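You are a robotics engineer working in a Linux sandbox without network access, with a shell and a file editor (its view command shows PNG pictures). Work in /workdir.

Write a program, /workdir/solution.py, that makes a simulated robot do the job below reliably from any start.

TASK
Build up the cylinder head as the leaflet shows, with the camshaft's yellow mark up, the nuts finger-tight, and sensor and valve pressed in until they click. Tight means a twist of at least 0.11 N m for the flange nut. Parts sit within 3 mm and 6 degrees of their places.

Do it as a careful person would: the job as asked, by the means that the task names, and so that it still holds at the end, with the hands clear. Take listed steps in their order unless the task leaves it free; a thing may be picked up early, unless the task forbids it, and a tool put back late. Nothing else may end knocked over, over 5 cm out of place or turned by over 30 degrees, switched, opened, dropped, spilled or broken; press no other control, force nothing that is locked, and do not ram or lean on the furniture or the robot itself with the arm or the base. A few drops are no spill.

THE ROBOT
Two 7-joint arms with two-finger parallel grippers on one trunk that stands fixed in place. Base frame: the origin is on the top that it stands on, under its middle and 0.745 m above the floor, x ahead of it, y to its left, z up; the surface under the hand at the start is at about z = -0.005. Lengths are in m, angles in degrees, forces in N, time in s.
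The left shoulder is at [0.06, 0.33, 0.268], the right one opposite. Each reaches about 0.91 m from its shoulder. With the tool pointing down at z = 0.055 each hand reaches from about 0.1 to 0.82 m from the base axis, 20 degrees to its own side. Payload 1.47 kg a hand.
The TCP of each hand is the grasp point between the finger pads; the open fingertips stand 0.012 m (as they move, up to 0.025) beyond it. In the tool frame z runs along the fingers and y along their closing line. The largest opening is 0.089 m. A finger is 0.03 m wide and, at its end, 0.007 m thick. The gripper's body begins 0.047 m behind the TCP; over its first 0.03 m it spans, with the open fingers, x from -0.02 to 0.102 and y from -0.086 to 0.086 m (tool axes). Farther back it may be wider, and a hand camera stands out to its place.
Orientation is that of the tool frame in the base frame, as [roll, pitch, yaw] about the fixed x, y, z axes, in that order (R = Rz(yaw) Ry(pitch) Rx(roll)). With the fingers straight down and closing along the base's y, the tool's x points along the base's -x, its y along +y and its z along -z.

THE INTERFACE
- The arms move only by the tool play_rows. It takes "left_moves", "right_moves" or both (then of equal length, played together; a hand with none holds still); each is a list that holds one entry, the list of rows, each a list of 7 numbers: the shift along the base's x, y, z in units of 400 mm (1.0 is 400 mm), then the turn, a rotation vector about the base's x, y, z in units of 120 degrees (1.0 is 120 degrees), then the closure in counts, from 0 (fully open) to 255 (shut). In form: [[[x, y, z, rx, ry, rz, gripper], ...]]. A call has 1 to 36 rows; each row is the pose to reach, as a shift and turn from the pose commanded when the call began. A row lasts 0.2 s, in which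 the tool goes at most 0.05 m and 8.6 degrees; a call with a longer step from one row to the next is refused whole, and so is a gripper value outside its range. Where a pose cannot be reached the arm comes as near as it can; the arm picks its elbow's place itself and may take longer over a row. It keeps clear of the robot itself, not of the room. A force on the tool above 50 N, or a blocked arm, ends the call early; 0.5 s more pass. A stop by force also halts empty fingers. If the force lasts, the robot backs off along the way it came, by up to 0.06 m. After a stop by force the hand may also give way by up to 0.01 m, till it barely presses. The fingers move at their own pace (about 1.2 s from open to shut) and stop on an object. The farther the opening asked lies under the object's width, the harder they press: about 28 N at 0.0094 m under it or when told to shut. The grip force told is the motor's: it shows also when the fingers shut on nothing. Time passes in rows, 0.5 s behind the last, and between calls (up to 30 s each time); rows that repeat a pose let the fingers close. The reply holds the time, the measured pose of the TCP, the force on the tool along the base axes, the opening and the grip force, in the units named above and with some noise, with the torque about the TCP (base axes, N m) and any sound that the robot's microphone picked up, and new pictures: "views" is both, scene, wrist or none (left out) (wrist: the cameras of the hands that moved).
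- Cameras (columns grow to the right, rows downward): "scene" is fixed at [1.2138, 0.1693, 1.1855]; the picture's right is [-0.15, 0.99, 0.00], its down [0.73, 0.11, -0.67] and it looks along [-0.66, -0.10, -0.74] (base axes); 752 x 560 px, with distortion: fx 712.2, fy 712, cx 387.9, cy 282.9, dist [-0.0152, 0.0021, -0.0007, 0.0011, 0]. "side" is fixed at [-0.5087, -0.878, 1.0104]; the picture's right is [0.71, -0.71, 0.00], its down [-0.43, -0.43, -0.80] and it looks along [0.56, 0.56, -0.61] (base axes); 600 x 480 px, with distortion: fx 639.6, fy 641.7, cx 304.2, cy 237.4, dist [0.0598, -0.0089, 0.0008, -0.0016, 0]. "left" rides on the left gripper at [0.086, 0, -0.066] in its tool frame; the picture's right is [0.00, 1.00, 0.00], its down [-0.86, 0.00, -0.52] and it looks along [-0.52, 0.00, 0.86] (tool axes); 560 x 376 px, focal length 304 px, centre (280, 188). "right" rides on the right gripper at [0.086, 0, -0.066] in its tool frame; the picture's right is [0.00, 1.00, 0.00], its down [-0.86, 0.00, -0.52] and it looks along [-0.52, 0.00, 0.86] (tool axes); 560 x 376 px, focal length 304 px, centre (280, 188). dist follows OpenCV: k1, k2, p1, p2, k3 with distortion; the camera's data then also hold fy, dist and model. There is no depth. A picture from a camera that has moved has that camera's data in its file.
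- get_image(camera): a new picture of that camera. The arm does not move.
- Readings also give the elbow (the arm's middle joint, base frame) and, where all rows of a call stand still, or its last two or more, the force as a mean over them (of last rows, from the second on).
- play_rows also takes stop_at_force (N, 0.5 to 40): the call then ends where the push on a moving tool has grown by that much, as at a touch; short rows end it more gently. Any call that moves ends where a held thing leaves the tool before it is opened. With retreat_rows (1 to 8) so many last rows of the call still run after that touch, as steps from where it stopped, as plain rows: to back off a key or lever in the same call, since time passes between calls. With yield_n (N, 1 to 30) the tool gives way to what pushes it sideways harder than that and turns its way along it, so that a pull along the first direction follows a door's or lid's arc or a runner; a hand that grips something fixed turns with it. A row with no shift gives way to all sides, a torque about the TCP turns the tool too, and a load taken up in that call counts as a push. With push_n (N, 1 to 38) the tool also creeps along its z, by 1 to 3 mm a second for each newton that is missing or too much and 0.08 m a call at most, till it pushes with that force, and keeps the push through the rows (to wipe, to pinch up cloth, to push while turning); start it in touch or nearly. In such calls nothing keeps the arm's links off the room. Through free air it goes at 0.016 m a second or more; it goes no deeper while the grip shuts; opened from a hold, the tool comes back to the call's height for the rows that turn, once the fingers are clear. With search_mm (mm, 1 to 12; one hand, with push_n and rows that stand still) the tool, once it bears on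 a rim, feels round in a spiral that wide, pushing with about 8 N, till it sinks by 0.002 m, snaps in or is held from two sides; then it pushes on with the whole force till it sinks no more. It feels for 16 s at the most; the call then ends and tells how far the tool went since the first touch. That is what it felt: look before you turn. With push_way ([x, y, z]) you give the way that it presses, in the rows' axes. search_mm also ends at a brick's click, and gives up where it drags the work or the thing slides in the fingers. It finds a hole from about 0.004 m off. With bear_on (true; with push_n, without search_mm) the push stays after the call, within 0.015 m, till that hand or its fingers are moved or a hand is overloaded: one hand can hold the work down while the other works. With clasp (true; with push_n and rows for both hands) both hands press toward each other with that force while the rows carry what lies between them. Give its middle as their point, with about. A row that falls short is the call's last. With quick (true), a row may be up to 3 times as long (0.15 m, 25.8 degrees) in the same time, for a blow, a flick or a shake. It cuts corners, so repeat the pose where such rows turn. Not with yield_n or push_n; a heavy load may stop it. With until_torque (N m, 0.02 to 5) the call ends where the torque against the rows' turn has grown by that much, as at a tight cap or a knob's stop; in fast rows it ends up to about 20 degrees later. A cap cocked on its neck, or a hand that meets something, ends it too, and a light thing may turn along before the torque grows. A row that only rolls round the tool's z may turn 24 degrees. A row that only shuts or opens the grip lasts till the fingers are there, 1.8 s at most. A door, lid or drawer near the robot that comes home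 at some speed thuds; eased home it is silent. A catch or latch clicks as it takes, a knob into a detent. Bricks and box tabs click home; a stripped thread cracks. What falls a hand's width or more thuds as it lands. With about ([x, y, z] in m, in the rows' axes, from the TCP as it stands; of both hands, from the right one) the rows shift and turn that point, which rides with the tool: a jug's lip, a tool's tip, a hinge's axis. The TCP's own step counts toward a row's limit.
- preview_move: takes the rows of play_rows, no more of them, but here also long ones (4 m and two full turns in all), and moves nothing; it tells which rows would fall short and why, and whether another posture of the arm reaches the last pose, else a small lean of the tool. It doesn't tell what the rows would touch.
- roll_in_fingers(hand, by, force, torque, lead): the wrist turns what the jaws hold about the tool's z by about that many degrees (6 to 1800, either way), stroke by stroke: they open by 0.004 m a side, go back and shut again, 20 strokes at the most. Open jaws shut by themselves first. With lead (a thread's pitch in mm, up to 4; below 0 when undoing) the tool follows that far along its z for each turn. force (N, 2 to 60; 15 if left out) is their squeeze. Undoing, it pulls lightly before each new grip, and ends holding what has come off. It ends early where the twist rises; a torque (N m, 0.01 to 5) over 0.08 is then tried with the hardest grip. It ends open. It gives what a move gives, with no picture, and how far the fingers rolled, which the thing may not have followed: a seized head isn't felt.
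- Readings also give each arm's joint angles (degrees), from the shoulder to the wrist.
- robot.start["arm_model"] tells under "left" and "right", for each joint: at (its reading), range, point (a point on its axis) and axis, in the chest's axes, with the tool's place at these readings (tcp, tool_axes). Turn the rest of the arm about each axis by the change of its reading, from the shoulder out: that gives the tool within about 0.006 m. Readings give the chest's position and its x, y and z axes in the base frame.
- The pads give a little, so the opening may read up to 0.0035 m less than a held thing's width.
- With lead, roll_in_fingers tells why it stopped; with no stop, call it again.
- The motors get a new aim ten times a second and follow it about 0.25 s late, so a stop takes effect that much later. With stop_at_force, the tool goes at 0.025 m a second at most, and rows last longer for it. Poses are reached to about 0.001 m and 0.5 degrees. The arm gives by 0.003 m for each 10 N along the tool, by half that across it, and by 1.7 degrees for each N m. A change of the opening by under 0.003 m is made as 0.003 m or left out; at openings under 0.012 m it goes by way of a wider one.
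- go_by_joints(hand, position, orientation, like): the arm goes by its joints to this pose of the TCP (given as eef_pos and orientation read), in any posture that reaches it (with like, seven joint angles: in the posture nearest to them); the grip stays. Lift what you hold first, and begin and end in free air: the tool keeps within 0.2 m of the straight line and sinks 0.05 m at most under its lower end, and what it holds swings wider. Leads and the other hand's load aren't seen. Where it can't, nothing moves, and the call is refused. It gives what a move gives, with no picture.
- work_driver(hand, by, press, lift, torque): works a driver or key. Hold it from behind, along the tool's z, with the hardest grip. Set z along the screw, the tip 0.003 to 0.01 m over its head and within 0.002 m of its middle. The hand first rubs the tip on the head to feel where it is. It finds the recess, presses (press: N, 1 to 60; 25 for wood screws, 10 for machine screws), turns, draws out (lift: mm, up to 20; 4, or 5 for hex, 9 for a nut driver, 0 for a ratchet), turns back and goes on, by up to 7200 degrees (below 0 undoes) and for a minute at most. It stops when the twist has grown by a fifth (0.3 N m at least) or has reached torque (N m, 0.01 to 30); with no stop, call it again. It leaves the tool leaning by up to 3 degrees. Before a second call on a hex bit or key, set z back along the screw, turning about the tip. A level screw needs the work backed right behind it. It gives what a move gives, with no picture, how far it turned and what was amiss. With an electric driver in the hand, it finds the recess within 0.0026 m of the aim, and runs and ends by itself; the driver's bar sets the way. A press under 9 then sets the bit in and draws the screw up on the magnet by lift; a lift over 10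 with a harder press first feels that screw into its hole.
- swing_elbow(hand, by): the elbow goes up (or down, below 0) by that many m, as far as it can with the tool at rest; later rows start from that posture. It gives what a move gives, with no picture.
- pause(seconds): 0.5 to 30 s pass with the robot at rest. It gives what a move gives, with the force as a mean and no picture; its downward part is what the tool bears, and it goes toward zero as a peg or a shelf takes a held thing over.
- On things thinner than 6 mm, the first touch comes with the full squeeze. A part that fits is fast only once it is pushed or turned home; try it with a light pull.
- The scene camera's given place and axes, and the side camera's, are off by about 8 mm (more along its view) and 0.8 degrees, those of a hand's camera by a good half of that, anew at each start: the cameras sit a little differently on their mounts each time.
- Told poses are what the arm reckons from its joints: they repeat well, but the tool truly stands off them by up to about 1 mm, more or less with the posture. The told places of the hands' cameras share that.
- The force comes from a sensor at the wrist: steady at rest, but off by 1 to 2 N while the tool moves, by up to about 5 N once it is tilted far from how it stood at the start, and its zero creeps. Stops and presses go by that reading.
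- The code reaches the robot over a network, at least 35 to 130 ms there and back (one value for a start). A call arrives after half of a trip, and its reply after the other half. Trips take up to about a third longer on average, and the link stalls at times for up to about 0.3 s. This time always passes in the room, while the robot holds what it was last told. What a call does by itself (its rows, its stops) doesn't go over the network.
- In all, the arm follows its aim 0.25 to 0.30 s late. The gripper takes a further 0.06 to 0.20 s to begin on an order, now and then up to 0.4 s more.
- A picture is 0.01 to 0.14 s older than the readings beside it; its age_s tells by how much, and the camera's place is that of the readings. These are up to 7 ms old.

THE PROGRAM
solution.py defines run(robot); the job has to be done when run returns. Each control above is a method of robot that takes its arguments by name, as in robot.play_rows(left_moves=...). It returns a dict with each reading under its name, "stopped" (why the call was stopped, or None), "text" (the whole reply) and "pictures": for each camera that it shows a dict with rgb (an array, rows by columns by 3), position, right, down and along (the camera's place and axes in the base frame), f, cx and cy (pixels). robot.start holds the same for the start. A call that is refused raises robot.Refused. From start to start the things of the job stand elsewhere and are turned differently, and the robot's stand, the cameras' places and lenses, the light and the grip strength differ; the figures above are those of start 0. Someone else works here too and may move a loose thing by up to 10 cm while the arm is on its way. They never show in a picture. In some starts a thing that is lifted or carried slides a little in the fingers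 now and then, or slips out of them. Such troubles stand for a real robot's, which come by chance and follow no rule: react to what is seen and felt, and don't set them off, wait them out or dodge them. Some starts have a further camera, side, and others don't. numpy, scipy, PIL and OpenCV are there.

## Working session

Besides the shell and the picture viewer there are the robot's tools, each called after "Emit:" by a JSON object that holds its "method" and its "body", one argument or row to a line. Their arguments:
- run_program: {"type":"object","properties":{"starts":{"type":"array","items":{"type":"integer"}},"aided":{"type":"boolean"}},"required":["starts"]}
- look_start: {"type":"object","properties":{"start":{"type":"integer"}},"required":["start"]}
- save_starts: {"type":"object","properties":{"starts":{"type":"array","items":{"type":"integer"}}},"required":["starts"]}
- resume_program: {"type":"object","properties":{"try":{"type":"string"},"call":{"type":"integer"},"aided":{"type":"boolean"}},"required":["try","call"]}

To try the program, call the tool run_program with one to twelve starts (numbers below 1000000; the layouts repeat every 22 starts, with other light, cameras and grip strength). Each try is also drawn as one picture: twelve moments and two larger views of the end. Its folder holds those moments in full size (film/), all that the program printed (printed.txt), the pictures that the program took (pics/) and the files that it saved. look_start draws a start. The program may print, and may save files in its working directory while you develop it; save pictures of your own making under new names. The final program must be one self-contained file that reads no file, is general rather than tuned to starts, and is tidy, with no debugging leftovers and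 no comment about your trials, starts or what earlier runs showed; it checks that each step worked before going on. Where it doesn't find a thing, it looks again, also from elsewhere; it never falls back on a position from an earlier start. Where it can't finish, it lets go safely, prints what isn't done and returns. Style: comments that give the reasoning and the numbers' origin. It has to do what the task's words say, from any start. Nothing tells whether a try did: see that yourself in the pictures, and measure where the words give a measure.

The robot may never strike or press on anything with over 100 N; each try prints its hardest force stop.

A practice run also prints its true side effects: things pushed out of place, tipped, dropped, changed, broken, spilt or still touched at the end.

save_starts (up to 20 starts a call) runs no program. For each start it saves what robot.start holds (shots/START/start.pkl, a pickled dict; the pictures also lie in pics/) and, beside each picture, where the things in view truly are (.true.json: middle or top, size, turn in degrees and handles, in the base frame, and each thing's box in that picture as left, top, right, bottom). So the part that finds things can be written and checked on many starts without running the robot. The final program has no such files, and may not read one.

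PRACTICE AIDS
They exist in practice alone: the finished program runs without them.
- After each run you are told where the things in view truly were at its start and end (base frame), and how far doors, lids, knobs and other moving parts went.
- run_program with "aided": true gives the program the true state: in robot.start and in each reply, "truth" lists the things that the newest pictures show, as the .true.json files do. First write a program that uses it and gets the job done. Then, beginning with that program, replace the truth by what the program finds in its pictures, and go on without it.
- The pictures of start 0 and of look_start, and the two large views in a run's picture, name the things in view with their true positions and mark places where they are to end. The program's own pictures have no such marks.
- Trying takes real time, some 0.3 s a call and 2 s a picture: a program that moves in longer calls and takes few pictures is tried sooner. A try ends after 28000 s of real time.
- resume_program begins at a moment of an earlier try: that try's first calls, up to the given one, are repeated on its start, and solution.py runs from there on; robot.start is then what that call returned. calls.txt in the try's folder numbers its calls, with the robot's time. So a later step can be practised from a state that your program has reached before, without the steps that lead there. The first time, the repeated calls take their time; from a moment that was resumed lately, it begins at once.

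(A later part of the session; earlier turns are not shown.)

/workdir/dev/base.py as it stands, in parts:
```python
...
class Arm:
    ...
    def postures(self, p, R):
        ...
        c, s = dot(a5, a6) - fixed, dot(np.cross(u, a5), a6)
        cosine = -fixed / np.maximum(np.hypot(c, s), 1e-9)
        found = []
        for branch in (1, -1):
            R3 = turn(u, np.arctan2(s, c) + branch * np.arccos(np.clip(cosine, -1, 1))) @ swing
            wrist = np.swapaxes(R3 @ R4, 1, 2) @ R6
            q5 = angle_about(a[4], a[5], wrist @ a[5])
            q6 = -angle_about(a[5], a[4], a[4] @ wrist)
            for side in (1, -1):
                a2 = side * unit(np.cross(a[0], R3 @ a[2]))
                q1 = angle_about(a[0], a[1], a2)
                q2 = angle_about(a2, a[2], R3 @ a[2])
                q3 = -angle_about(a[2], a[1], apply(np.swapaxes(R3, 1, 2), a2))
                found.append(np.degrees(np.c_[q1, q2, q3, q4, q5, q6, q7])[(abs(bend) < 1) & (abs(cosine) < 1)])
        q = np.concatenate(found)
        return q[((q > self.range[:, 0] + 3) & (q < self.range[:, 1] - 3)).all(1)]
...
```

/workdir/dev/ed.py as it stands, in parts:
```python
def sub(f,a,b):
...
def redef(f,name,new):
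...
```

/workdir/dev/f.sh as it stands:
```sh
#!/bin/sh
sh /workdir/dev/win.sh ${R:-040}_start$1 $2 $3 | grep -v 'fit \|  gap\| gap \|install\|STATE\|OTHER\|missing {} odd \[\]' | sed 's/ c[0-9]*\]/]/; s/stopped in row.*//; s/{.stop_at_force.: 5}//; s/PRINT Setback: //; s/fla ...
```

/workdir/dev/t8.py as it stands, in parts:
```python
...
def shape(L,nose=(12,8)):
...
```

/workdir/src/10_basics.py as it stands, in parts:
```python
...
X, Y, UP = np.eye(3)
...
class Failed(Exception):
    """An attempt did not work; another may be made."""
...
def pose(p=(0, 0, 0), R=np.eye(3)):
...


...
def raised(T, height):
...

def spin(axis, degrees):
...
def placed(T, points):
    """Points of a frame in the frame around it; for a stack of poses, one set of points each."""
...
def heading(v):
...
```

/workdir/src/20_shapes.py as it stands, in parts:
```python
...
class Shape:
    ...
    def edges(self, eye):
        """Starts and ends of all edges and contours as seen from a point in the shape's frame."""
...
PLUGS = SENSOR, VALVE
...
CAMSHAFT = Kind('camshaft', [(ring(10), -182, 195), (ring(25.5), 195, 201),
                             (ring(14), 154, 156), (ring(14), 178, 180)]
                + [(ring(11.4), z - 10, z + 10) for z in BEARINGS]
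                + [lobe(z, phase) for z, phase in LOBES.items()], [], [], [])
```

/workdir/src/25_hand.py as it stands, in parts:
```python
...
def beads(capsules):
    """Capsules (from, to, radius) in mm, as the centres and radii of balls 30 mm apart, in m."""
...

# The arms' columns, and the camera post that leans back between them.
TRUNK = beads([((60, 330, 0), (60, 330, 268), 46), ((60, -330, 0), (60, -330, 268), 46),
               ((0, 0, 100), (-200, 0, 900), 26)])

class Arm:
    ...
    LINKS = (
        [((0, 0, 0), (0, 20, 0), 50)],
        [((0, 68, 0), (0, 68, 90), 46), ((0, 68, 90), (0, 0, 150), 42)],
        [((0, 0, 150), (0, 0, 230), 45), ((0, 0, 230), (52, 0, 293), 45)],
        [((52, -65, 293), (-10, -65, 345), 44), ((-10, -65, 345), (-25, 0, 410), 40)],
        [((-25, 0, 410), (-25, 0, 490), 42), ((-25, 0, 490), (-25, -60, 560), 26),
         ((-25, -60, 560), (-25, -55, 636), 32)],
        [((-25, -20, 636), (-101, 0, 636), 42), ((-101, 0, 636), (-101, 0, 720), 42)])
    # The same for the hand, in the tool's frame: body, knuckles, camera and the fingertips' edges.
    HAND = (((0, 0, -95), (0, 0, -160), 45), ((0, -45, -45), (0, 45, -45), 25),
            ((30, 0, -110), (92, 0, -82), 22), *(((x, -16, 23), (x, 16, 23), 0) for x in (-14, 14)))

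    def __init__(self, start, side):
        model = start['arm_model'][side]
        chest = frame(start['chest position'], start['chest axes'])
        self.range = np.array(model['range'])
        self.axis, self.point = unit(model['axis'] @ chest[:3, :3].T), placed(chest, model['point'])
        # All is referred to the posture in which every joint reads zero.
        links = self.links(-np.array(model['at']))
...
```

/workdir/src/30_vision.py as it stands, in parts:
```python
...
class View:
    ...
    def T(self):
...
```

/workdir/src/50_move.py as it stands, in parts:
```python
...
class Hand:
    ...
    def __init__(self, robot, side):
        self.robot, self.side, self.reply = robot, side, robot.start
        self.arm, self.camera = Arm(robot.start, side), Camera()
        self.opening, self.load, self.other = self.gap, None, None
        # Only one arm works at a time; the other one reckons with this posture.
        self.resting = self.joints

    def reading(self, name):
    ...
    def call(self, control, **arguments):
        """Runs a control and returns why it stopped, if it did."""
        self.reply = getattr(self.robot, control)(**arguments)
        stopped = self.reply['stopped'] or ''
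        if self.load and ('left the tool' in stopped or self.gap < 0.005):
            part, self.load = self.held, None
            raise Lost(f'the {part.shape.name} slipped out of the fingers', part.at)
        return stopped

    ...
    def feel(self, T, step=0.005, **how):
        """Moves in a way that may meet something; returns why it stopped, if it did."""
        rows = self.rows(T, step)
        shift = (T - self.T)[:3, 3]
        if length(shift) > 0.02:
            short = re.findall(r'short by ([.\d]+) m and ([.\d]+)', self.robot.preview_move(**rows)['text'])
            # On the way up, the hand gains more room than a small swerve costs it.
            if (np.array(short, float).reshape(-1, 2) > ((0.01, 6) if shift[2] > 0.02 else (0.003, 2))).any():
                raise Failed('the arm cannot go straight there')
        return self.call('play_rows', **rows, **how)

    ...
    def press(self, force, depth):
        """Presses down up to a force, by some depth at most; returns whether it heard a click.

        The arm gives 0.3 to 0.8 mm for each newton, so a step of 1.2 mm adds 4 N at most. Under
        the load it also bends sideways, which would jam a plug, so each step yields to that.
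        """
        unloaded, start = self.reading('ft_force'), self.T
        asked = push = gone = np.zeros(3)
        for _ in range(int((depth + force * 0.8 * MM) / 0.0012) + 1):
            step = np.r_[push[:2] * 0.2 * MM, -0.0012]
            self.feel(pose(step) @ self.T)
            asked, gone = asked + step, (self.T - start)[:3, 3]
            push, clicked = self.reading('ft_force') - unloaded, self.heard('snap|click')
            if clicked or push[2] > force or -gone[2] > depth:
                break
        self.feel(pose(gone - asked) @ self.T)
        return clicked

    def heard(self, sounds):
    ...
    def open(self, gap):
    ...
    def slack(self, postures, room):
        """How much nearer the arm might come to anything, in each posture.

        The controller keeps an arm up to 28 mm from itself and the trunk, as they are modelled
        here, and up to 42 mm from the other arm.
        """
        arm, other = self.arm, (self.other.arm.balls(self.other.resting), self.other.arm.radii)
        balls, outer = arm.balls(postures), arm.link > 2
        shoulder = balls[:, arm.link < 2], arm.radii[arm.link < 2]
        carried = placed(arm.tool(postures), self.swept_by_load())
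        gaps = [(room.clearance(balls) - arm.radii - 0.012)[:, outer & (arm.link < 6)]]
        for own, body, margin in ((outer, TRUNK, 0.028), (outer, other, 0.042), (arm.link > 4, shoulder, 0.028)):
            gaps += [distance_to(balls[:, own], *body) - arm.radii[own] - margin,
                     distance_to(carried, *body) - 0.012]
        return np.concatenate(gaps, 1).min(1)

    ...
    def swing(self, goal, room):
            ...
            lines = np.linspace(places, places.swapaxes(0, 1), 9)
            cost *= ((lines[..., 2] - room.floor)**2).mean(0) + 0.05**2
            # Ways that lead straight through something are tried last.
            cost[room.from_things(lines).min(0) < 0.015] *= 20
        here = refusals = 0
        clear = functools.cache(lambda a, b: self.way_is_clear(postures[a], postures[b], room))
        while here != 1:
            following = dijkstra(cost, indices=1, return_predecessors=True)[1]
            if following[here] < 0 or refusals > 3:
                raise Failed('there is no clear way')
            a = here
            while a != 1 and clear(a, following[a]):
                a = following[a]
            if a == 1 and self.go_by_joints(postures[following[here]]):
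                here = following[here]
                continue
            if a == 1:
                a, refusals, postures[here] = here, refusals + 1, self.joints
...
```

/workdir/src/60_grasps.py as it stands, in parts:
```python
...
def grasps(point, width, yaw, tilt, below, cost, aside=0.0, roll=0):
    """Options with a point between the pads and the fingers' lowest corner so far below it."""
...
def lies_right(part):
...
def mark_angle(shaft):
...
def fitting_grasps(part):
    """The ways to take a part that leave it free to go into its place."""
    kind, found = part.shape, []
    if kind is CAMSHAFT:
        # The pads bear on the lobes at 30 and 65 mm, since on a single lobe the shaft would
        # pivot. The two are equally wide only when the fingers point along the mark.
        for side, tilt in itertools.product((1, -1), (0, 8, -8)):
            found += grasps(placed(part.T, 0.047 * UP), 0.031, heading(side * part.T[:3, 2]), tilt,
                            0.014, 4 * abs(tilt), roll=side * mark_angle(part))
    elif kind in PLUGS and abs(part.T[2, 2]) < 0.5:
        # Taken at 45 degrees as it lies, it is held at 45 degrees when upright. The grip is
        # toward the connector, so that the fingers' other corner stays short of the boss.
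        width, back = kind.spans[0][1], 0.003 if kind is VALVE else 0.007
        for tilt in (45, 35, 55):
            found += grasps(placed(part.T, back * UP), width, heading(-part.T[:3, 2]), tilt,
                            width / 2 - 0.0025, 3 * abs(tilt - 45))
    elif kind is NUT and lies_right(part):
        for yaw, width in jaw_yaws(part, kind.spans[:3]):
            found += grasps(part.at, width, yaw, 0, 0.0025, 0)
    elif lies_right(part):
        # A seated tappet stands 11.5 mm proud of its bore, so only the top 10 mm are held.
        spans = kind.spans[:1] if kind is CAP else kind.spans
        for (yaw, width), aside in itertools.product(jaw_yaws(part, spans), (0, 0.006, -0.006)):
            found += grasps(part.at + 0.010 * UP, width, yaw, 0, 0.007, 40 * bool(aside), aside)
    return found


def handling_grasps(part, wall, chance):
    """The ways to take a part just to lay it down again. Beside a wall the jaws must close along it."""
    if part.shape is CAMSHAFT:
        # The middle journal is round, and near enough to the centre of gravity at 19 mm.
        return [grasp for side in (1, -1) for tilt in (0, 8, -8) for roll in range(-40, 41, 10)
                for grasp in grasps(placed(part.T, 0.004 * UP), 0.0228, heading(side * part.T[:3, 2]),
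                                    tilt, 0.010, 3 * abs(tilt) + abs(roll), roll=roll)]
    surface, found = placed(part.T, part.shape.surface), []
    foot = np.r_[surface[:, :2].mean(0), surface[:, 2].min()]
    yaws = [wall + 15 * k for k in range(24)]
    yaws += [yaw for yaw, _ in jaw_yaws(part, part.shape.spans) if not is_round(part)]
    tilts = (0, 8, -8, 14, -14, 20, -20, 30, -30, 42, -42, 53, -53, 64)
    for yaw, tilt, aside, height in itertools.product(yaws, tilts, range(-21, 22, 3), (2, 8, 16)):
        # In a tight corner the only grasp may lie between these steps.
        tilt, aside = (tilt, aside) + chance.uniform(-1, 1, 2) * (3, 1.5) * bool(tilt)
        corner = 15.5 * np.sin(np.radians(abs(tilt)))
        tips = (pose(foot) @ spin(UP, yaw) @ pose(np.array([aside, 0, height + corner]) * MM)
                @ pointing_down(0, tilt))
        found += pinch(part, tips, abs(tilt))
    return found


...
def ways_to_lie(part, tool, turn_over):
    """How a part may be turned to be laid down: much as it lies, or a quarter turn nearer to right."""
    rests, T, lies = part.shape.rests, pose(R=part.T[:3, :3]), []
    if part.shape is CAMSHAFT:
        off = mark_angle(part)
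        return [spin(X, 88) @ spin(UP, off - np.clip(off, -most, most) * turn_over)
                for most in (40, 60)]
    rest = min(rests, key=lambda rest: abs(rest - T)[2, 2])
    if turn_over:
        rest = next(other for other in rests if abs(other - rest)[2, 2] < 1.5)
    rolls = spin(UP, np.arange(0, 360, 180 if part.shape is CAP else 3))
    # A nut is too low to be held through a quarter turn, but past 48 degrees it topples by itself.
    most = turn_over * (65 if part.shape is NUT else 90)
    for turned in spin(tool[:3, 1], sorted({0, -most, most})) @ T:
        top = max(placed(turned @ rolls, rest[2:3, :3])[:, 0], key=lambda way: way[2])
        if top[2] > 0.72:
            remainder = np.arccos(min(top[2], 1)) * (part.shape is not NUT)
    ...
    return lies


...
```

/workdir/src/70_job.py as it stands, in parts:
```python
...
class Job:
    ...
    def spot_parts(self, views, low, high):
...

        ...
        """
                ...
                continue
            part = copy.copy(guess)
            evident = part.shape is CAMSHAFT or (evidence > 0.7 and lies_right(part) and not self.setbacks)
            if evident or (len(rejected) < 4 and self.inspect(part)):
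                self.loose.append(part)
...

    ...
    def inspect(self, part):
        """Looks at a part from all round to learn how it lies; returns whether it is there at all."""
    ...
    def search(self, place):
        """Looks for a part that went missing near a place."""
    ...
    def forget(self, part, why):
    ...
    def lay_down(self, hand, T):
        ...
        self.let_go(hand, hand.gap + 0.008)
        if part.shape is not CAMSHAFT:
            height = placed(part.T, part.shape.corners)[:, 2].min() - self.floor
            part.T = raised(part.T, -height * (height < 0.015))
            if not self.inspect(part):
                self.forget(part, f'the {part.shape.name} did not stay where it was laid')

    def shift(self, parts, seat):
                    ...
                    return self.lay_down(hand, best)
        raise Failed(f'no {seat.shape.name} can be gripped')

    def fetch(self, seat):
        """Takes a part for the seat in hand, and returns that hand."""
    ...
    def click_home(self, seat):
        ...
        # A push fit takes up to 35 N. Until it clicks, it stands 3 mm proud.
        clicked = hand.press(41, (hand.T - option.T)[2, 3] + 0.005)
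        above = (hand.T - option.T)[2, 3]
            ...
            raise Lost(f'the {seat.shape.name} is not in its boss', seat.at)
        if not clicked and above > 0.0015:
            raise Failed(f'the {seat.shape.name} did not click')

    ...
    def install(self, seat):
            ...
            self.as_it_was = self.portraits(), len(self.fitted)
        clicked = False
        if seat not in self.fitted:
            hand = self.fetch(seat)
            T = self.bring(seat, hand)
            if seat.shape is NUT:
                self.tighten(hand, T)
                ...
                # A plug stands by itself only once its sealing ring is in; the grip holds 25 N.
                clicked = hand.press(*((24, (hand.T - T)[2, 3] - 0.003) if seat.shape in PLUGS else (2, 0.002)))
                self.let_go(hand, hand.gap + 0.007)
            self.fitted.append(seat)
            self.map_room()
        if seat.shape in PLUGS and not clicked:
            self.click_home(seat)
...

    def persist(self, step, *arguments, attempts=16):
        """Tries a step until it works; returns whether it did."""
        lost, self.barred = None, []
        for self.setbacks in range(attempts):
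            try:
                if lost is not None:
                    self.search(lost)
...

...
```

View /workdir/runs/041_start118/film.png

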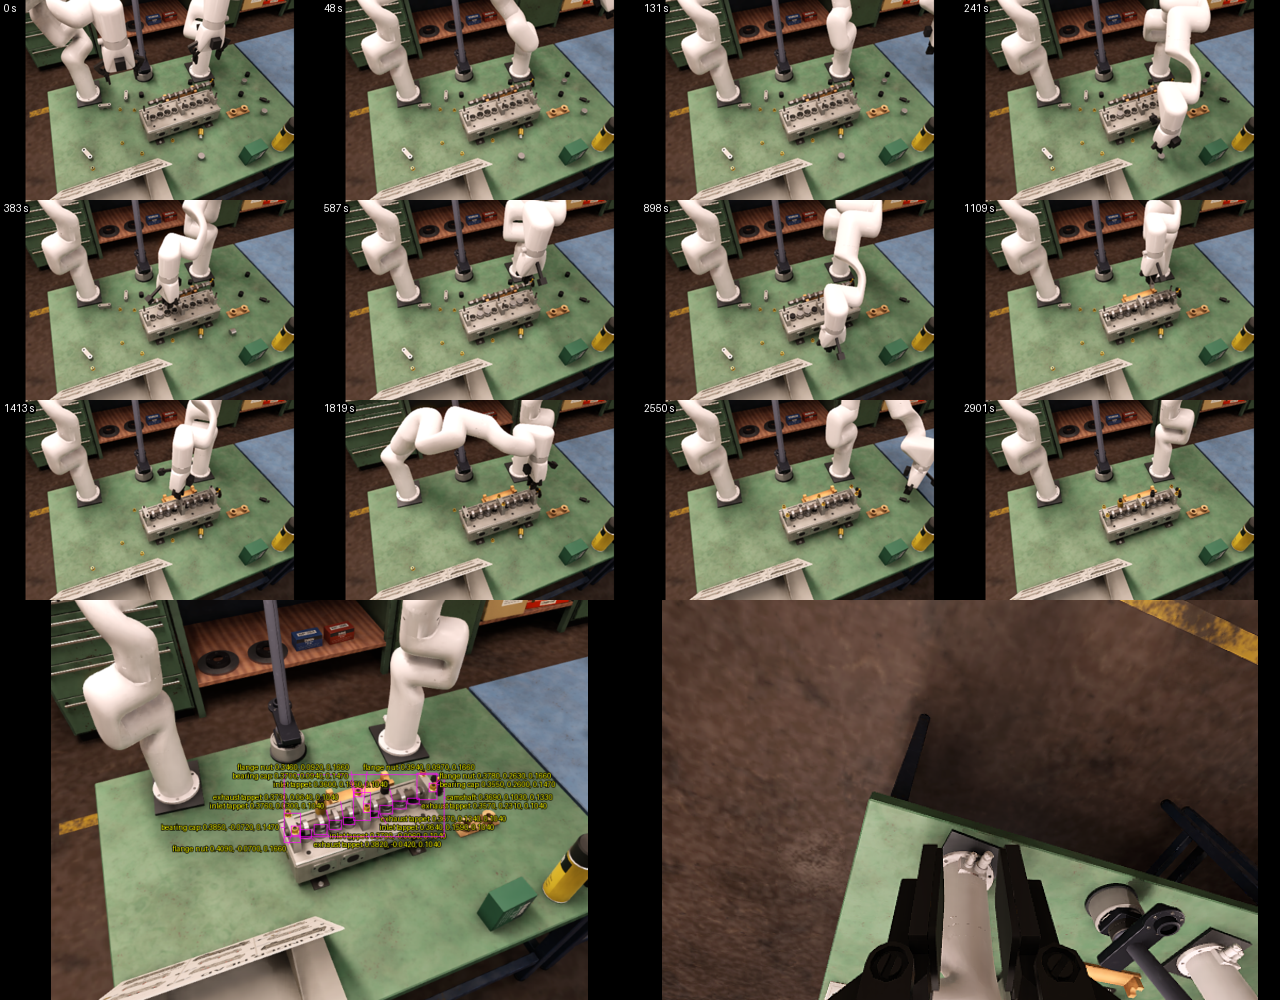

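```bash
cd /workdir; cp -r src src_bak_041; cat > /tmp/e5.py <<'E'
exec(open('dev/ed.py').read())
# --- listening
sub('50',"""        self.opening, self.load, self.other = self.gap, None, None
""","""        self.opening, self.load, self.other, self.clicked = self.gap, None, None, False
        # What is added to the margins round the robot itself, when the controller has balked.
        self.wariness = 0
""")
sub('50',"""        stopped = self.reply['stopped'] or ''
""","""        stopped = self.reply['stopped'] or ''
        if re.search('heard:.*(snap|click)', self.reply['text']):
            self.clicked = self.other.clicked = True
""")
redef('50','heard','')
sub('50','''"""Presses down up to a force, by some depth at most; returns whether it heard a click.''','''"""Presses down up to a force, by some depth at most. After a click, 18 N takes a plug home.''')
sub('50',"""            push, clicked = self.reading('ft_force') - unloaded, self.heard('snap|click')
            if clicked or push[2] > force or -gone[2] > depth:
                break
        self.feel(pose(gone - asked) @ self.T)
        return clicked
""","""            push = self.reading('ft_force') - unloaded
            if push[2] > (18 if self.clicked else force) or -gone[2] > depth:
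                break
        self.feel(pose(gone - asked) @ self.T)
""")
sub('70',"""        clicked = hand.press(41,""","""        hand.press(41,""")
sub('70',"""        if not clicked and above > 0.0015:""","""        if not hand.clicked and above > 0.0015:""")
sub('70',"""        clicked = False
        if seat not in self.fitted:
            hand = self.fetch(seat)
""","""        if seat not in self.fitted:
            hand = self.fetch(seat)
            hand.clicked = hand.other.clicked = False
""")
sub('70',"""                clicked = hand.press(*((24, (hand.T - T)[2, 3] - 0.003) if seat.shape in PLUGS else (2, 0.002)))
""","""                depth = (hand.T - T)[2, 3] - 0.003
                hand.press(*((24, depth) if seat.shape in PLUGS else (2, 0.002)))
""")
sub('70',"""        if seat.shape in PLUGS and not clicked:""","""        if seat.shape in PLUGS and not self.hands[0].clicked:""")
# --- margins
sub('25',"""# The arms' columns, and the camera post that leans back between them.
TRUNK = beads([((60, 330, 0), (60, 330, 268), 46), ((60, -330, 0), (60, -330, 268), 46),
               ((0, 0, 100), (-200, 0, 900), 26)])""","""# The arms' columns, which the controller takes to be longer in x, and the camera post between them.
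TRUNK = beads([((x, y, 0), (x, y, 268), 46) for x in (53, 67) for y in (330, -330)]
              + [((0, 0, 100), (-200, 0, 900), 26)])""")
sub('25',"""body, knuckles, camera and the fingertips' edges.
    HAND = (((0, 0, -95), (0, 0, -160), 45), ((0, -45, -45), (0, 45, -45), 25),
            ((30, 0, -110), (92, 0, -82), 22), *(((x, -16, 23), (x, 16, 23), 0) for x in (-14, 14)))""","""body, knuckles, camera, fingers and their tips.
    HAND = (((0, 0, -95), (0, 0, -160), 45), ((0, -45, -45), (0, 45, -45), 25),
            ((30, 0, -110), (92, 0, -82), 22), ((0, -24, -5), (0, 24, -5), 25),
            *(((x, -16, 23), (x, 16, 23), 0) for x in (-14, 14)))""")
sub('50',"""arm.radii[own] - margin,""","""arm.radii[own] - margin - self.wariness,""")
sub('50',"""                raise Failed('the arm cannot go straight there')""","""                self.wariness += 0.004
                raise Failed('the arm cannot go straight there')""")
sub('50',"""            if following[here] < 0 or refusals > 3:
""","""            if following[here] < 0 or refusals > 2:
                self.wariness += 0.004 * bool(refusals)
""")
sub('70',"""        raise Failed(f'no {seat.shape.name} can be gripped')""","""        # The next attempt goes nearer to the robot itself, and leaves it to the controller to object.
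        for hand in self.hands:
            hand.wariness = max(hand.wariness - 0.003, -0.008)
        raise Failed(f'no {seat.shape.name} can be gripped')""")
sub('70',"""        lost, self.barred = None, []
""","""        lost, self.barred = None, []
        for hand in self.hands:
            hand.wariness = 0
""")
# --- camshaft
sub('60',"""        for side, tilt in itertools.product((1, -1), (0, 8, -8)):
            found += grasps(placed(part.T, 0.047 * UP), 0.031, heading(side * part.T[:3, 2]), tilt,
                            0.014, 4 * abs(tilt), roll=side * mark_angle(part))
""","""        for side in (1, -1):
            found += grasps(placed(part.T, 0.0475 * UP), 0.031, heading(side * part.T[:3, 2]), 0,
                            0.014, 0, roll=side * mark_angle(part))
""")
sub('60',"""                                    tilt, 0.010, 3 * abs(tilt) + abs(roll), roll=roll)]""","""                                    tilt, 0.010 - 0.0025 * max(abs(roll) / 10 - 2, 0),
                                    3 * abs(tilt) + abs(roll), roll=roll)]""")
sub('60',"""        off = mark_angle(part)
        return [spin(X, 88) @ spin(UP, off - np.clip(off, -most, most) * turn_over)
                for most in (40, 60)]
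""","""        # With the mark 45 degrees off, a lobe's nose is down. It rolls back unless one turn, of 75
        # degrees at most, takes it over that hump. So from afar it is first turned to 100 degrees.
        off = mark_angle(part)
        by = min(abs(off) - 100 * (abs(off) > 112), 75)
        return [spin(X, 88) @ spin(UP, off - np.sign(off) * by * turn_over)]
""")
sub('70',"""            part.T = raised(part.T, -height * (height < 0.015))
            if not self.inspect(part):
                self.forget(part, f'the {part.shape.name} did not stay where it was laid')
""","""            part.T = raised(part.T, -height * (height < 0.015))
        if not self.inspect(part):
            self.forget(part, f'the {part.shape.name} did not stay where it was laid')
""")
sub('70',"""        if part.shape is not CAMSHAFT:
            height = placed(part.T, part.shape.corners)[:, 2].min() - self.floor
            part.T = raised(part.T, -height * (height < 0.015))
""","""        height = placed(part.T, part.shape.corners)[:, 2].min() - self.floor
        part.T = raised(part.T, -height * (height < 0.015))
""")
sub('70',"""            evident = part.shape is CAMSHAFT or (evidence > 0.7 and lies_right(part) and not self.setbacks)
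""","""            evident = evidence > 0.7 and lies_right(part) and not self.setbacks
""")
E
python /tmp/e5.py; cat src/35_fit.py; R=041 sh dev/f.sh 125 1345 1560 | grep "rec\|lay"; grep -n "def _lay\|Job\.\w* *=" -A1 dev/plan.py | cut -c1-200 | head -30
```

```text
class EdgeScan:
    """A thing's edges as one picture should show them, and the edges that it does show nearby."""

    STEP = 0.5

    def __init__(self, thing, view, twists, others):
        edges = thing.shape.edges(placed(inverse(thing.T), view.eye))
        start, end = (placed(thing.T, points) for points in edges)
        span = view.project(end) - view.project(start)
        pieces = np.clip(np.ceil(length(span) / 4), 1, 80).astype(int)
        edge = np.repeat(np.arange(len(span)), pieces)
        share = np.concatenate([(np.arange(n) + 0.5) / n for n in pieces])
        points = start[edge] + share[:, None] * (end - start)[edge]
        seen = view.sees(points, [thing, *others])
        points, edge = points[seen], edge[seen]
        self.weight = (length(span) / pieces)[edge]
        if len(points):
            pixels, along = view.project(points), unit(span[edge])
            across = along[:, ::-1] * [1, -1]
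            self.rates = np.array([
                dot(view.project(points + t[:3] + np.cross(t[3:], points - thing.at)) - pixels, across)
                for t in twists])
            self.half = int(min(1.2 * length(self.rates.T).max() + 4, 60) / self.STEP)
            self.peaks = self.scan(view, pixels, along, across)

    def scan(self, view, pixels, along, across):
        """Edge strength, 0 to 1, across each sample; zero except where the change is steepest."""
        offsets = self.STEP * np.arange(-self.half, self.half + 1)
        lines = pixels[:, None] + offsets[:, None] * across[:, None]
        # Shadows change brightness but not colour, so colour counts for more.
        before, on, after = (view.sample(lines + side * along[:, None]) * np.float32([1, 2, 1])
                             for side in (-1.2, 0, 1.2))
        slope = length(ndimage.gaussian_filter1d(before + on + after, 1.6, 1, 1)) / 3 / self.STEP
        askew = length(ndimage.gaussian_filter1d(after - before, 1.6, 1)) / 2.4
        strength = np.maximum(slope**2 - 2 * askew**2, 0)
        return (slope == ndimage.maximum_filter1d(slope, 3, 1)) * strength / (strength + 0.04**2)

    def blur(self, pixels):
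        reach = int(3 * pixels / self.STEP)
        falloff = -0.5 * (np.arange(-reach, reach + 1) * self.STEP / pixels)**2
        self.ridges = np.exp(ndimage.grey_dilation(np.log(self.peaks + 1e-4), structure=falloff[None]))

    def matched(self, amounts):
        """The length of edge, in px, that is borne out after so much of each twist."""
        place = np.clip(amounts @ self.rates / self.STEP + self.half, 0, 2 * self.half - 0.01)
        low, rows = place.astype(int), np.arange(len(self.weight))
        below, above = self.ridges[rows, low], self.ridges[rows, low + 1]
        return (below + (above - below) * (place - low)) @ self.weight


def freedom(shift=0.0, rise=0.0, turns=()):
    """Twists for a fit: a level shift, a change of height, and turns as (axis, degrees)."""
    twists = [np.r_[size * way, 0, 0, 0] for size, way in ((shift, X), (shift, Y), (rise, UP)) if size]
    return np.array(twists + [np.r_[0, 0, 0, np.radians(size) * axis] for axis, size in turns])


def fit(thing, views, twists, others=()):
    """Moves a thing, within the twists, onto its edges in the pictures.

    Returns the share of its visible edges that the pictures bear out, and their length in px.
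    """
    random = np.random.default_rng(0)
    for scale, sharpness, tries in ((1, 1.6, 400), (0.4, 1.0, 150), (0.15, 0.7, 50)):
        scans = [EdgeScan(thing, view, twists * scale, others) for view in views]
        scans = [scan for scan in scans if len(scan.weight)]
        if not scans:
            return 0, 0
        for scan in scans:
            scan.blur(sharpness)
        best = np.zeros(len(twists))
        for spread, count in ((1, tries), (0.4, 50), (0.2, 40), (0.08, 30)):
            amounts = np.r_[[best], best + random.uniform(-spread, spread, (count, len(twists)))]
            matched = sum(scan.matched(amounts) for scan in scans)
            best = amounts[matched.argmax()]
        thing.T = nudged(thing.T, best @ twists * scale)
    visible = sum(scan.weight.sum() for scan in scans)
    return matched.max() / visible, visible


[1345] lay_down [316.1,269.0,33.3] yaw -122 lean -41
[1365] rec camshaft v137 tilt 88 true share 0.31 moved [-9.7,6.4,-5.5] 148.2 deg mark -95.3
[1374] rec camshaft v138 tilt 87 true share 0.56 moved [-2.1,0.2,-0.6] 125.7 deg mark 139.0
[1383] rec camshaft v139 tilt 88 true share 0.63 moved [0.7,0.9,1.0] 12.2 deg mark 126.8
[1394] lay_down [316.2,271.5,31.9] yaw -122 lean -40
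[1412] rec camshaft v141 tilt 88 true share 0.63 moved [-7.2,3.8,-3.9] 39.2 deg mark 138.3
[1418] rec camshaft v142 tilt 88 true share 0.64 moved [-0.1,0.3,-0.6] 1.4 deg mark 136.9
[1429] lay_down [316.2,271.5,32.0] yaw -122 lean 40
[1450] rec camshaft v144 tilt 88 true share 0.63 moved [-6.9,4.3,-5.5] 14.4 deg mark 112.7
[1464] lay_down [316.3,271.6,32.1] yaw 58 lean -40
[1500] rec camshaft v146 tilt 88 true share 0.46 moved [-9.6,7.0,-6.3] 8.9 deg mark 49.5
[1512] lay_down [502.5,284.1,31.0] yaw 88 lean 30
[1550] rec camshaft v148 tilt 87 true share 0.13 moved [1.8,1.5,-5.7] 4.4 deg mark 15.0
28:fit=lambda *a,**k:(1,100); Job.square_up=lambda *a:0; Job.check_camshaft=lambda *a:0; Job.tighten=lambda s,h,T:s.let_go(h,.02)
29-_pick,_lay,_bring=Job.pick,Job.lay_down,Job.bring
--
46:Job.pick,Job.lay_down,Job.bring=pick,lay,bring
47-_go=Hand.go_by_joints; _sw=Hand.swing; CUR=[]
```

```bash
cd /workdir && ls && wc -l src/*.py && ls runs | tail -15 && nproc
```

```text
dev
pics
runs
shots
solution.py
src
src_bak_041
src_bak_ctx10
src_bak_ctx11
src_bak_ctx12
src_bak_ctx9
start0
survey
v
   171 src/10_basics.py
   190 src/20_shapes.py
   159 src/25_hand.py
   173 src/30_vision.py
    79 src/35_fit.py
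   141 src/40_find.py
   163 src/45_parts.py
   270 src/50_move.py
   145 src/60_grasps.py
   603 src/70_job.py
  2094 total
040_start43
040_start59
040_start67
041_start110
041_start115
041_start116
041_start118
041_start119
041_start123
041_start125
041_start127
041_start128
041_start129
041_start130
041_start131
2
```

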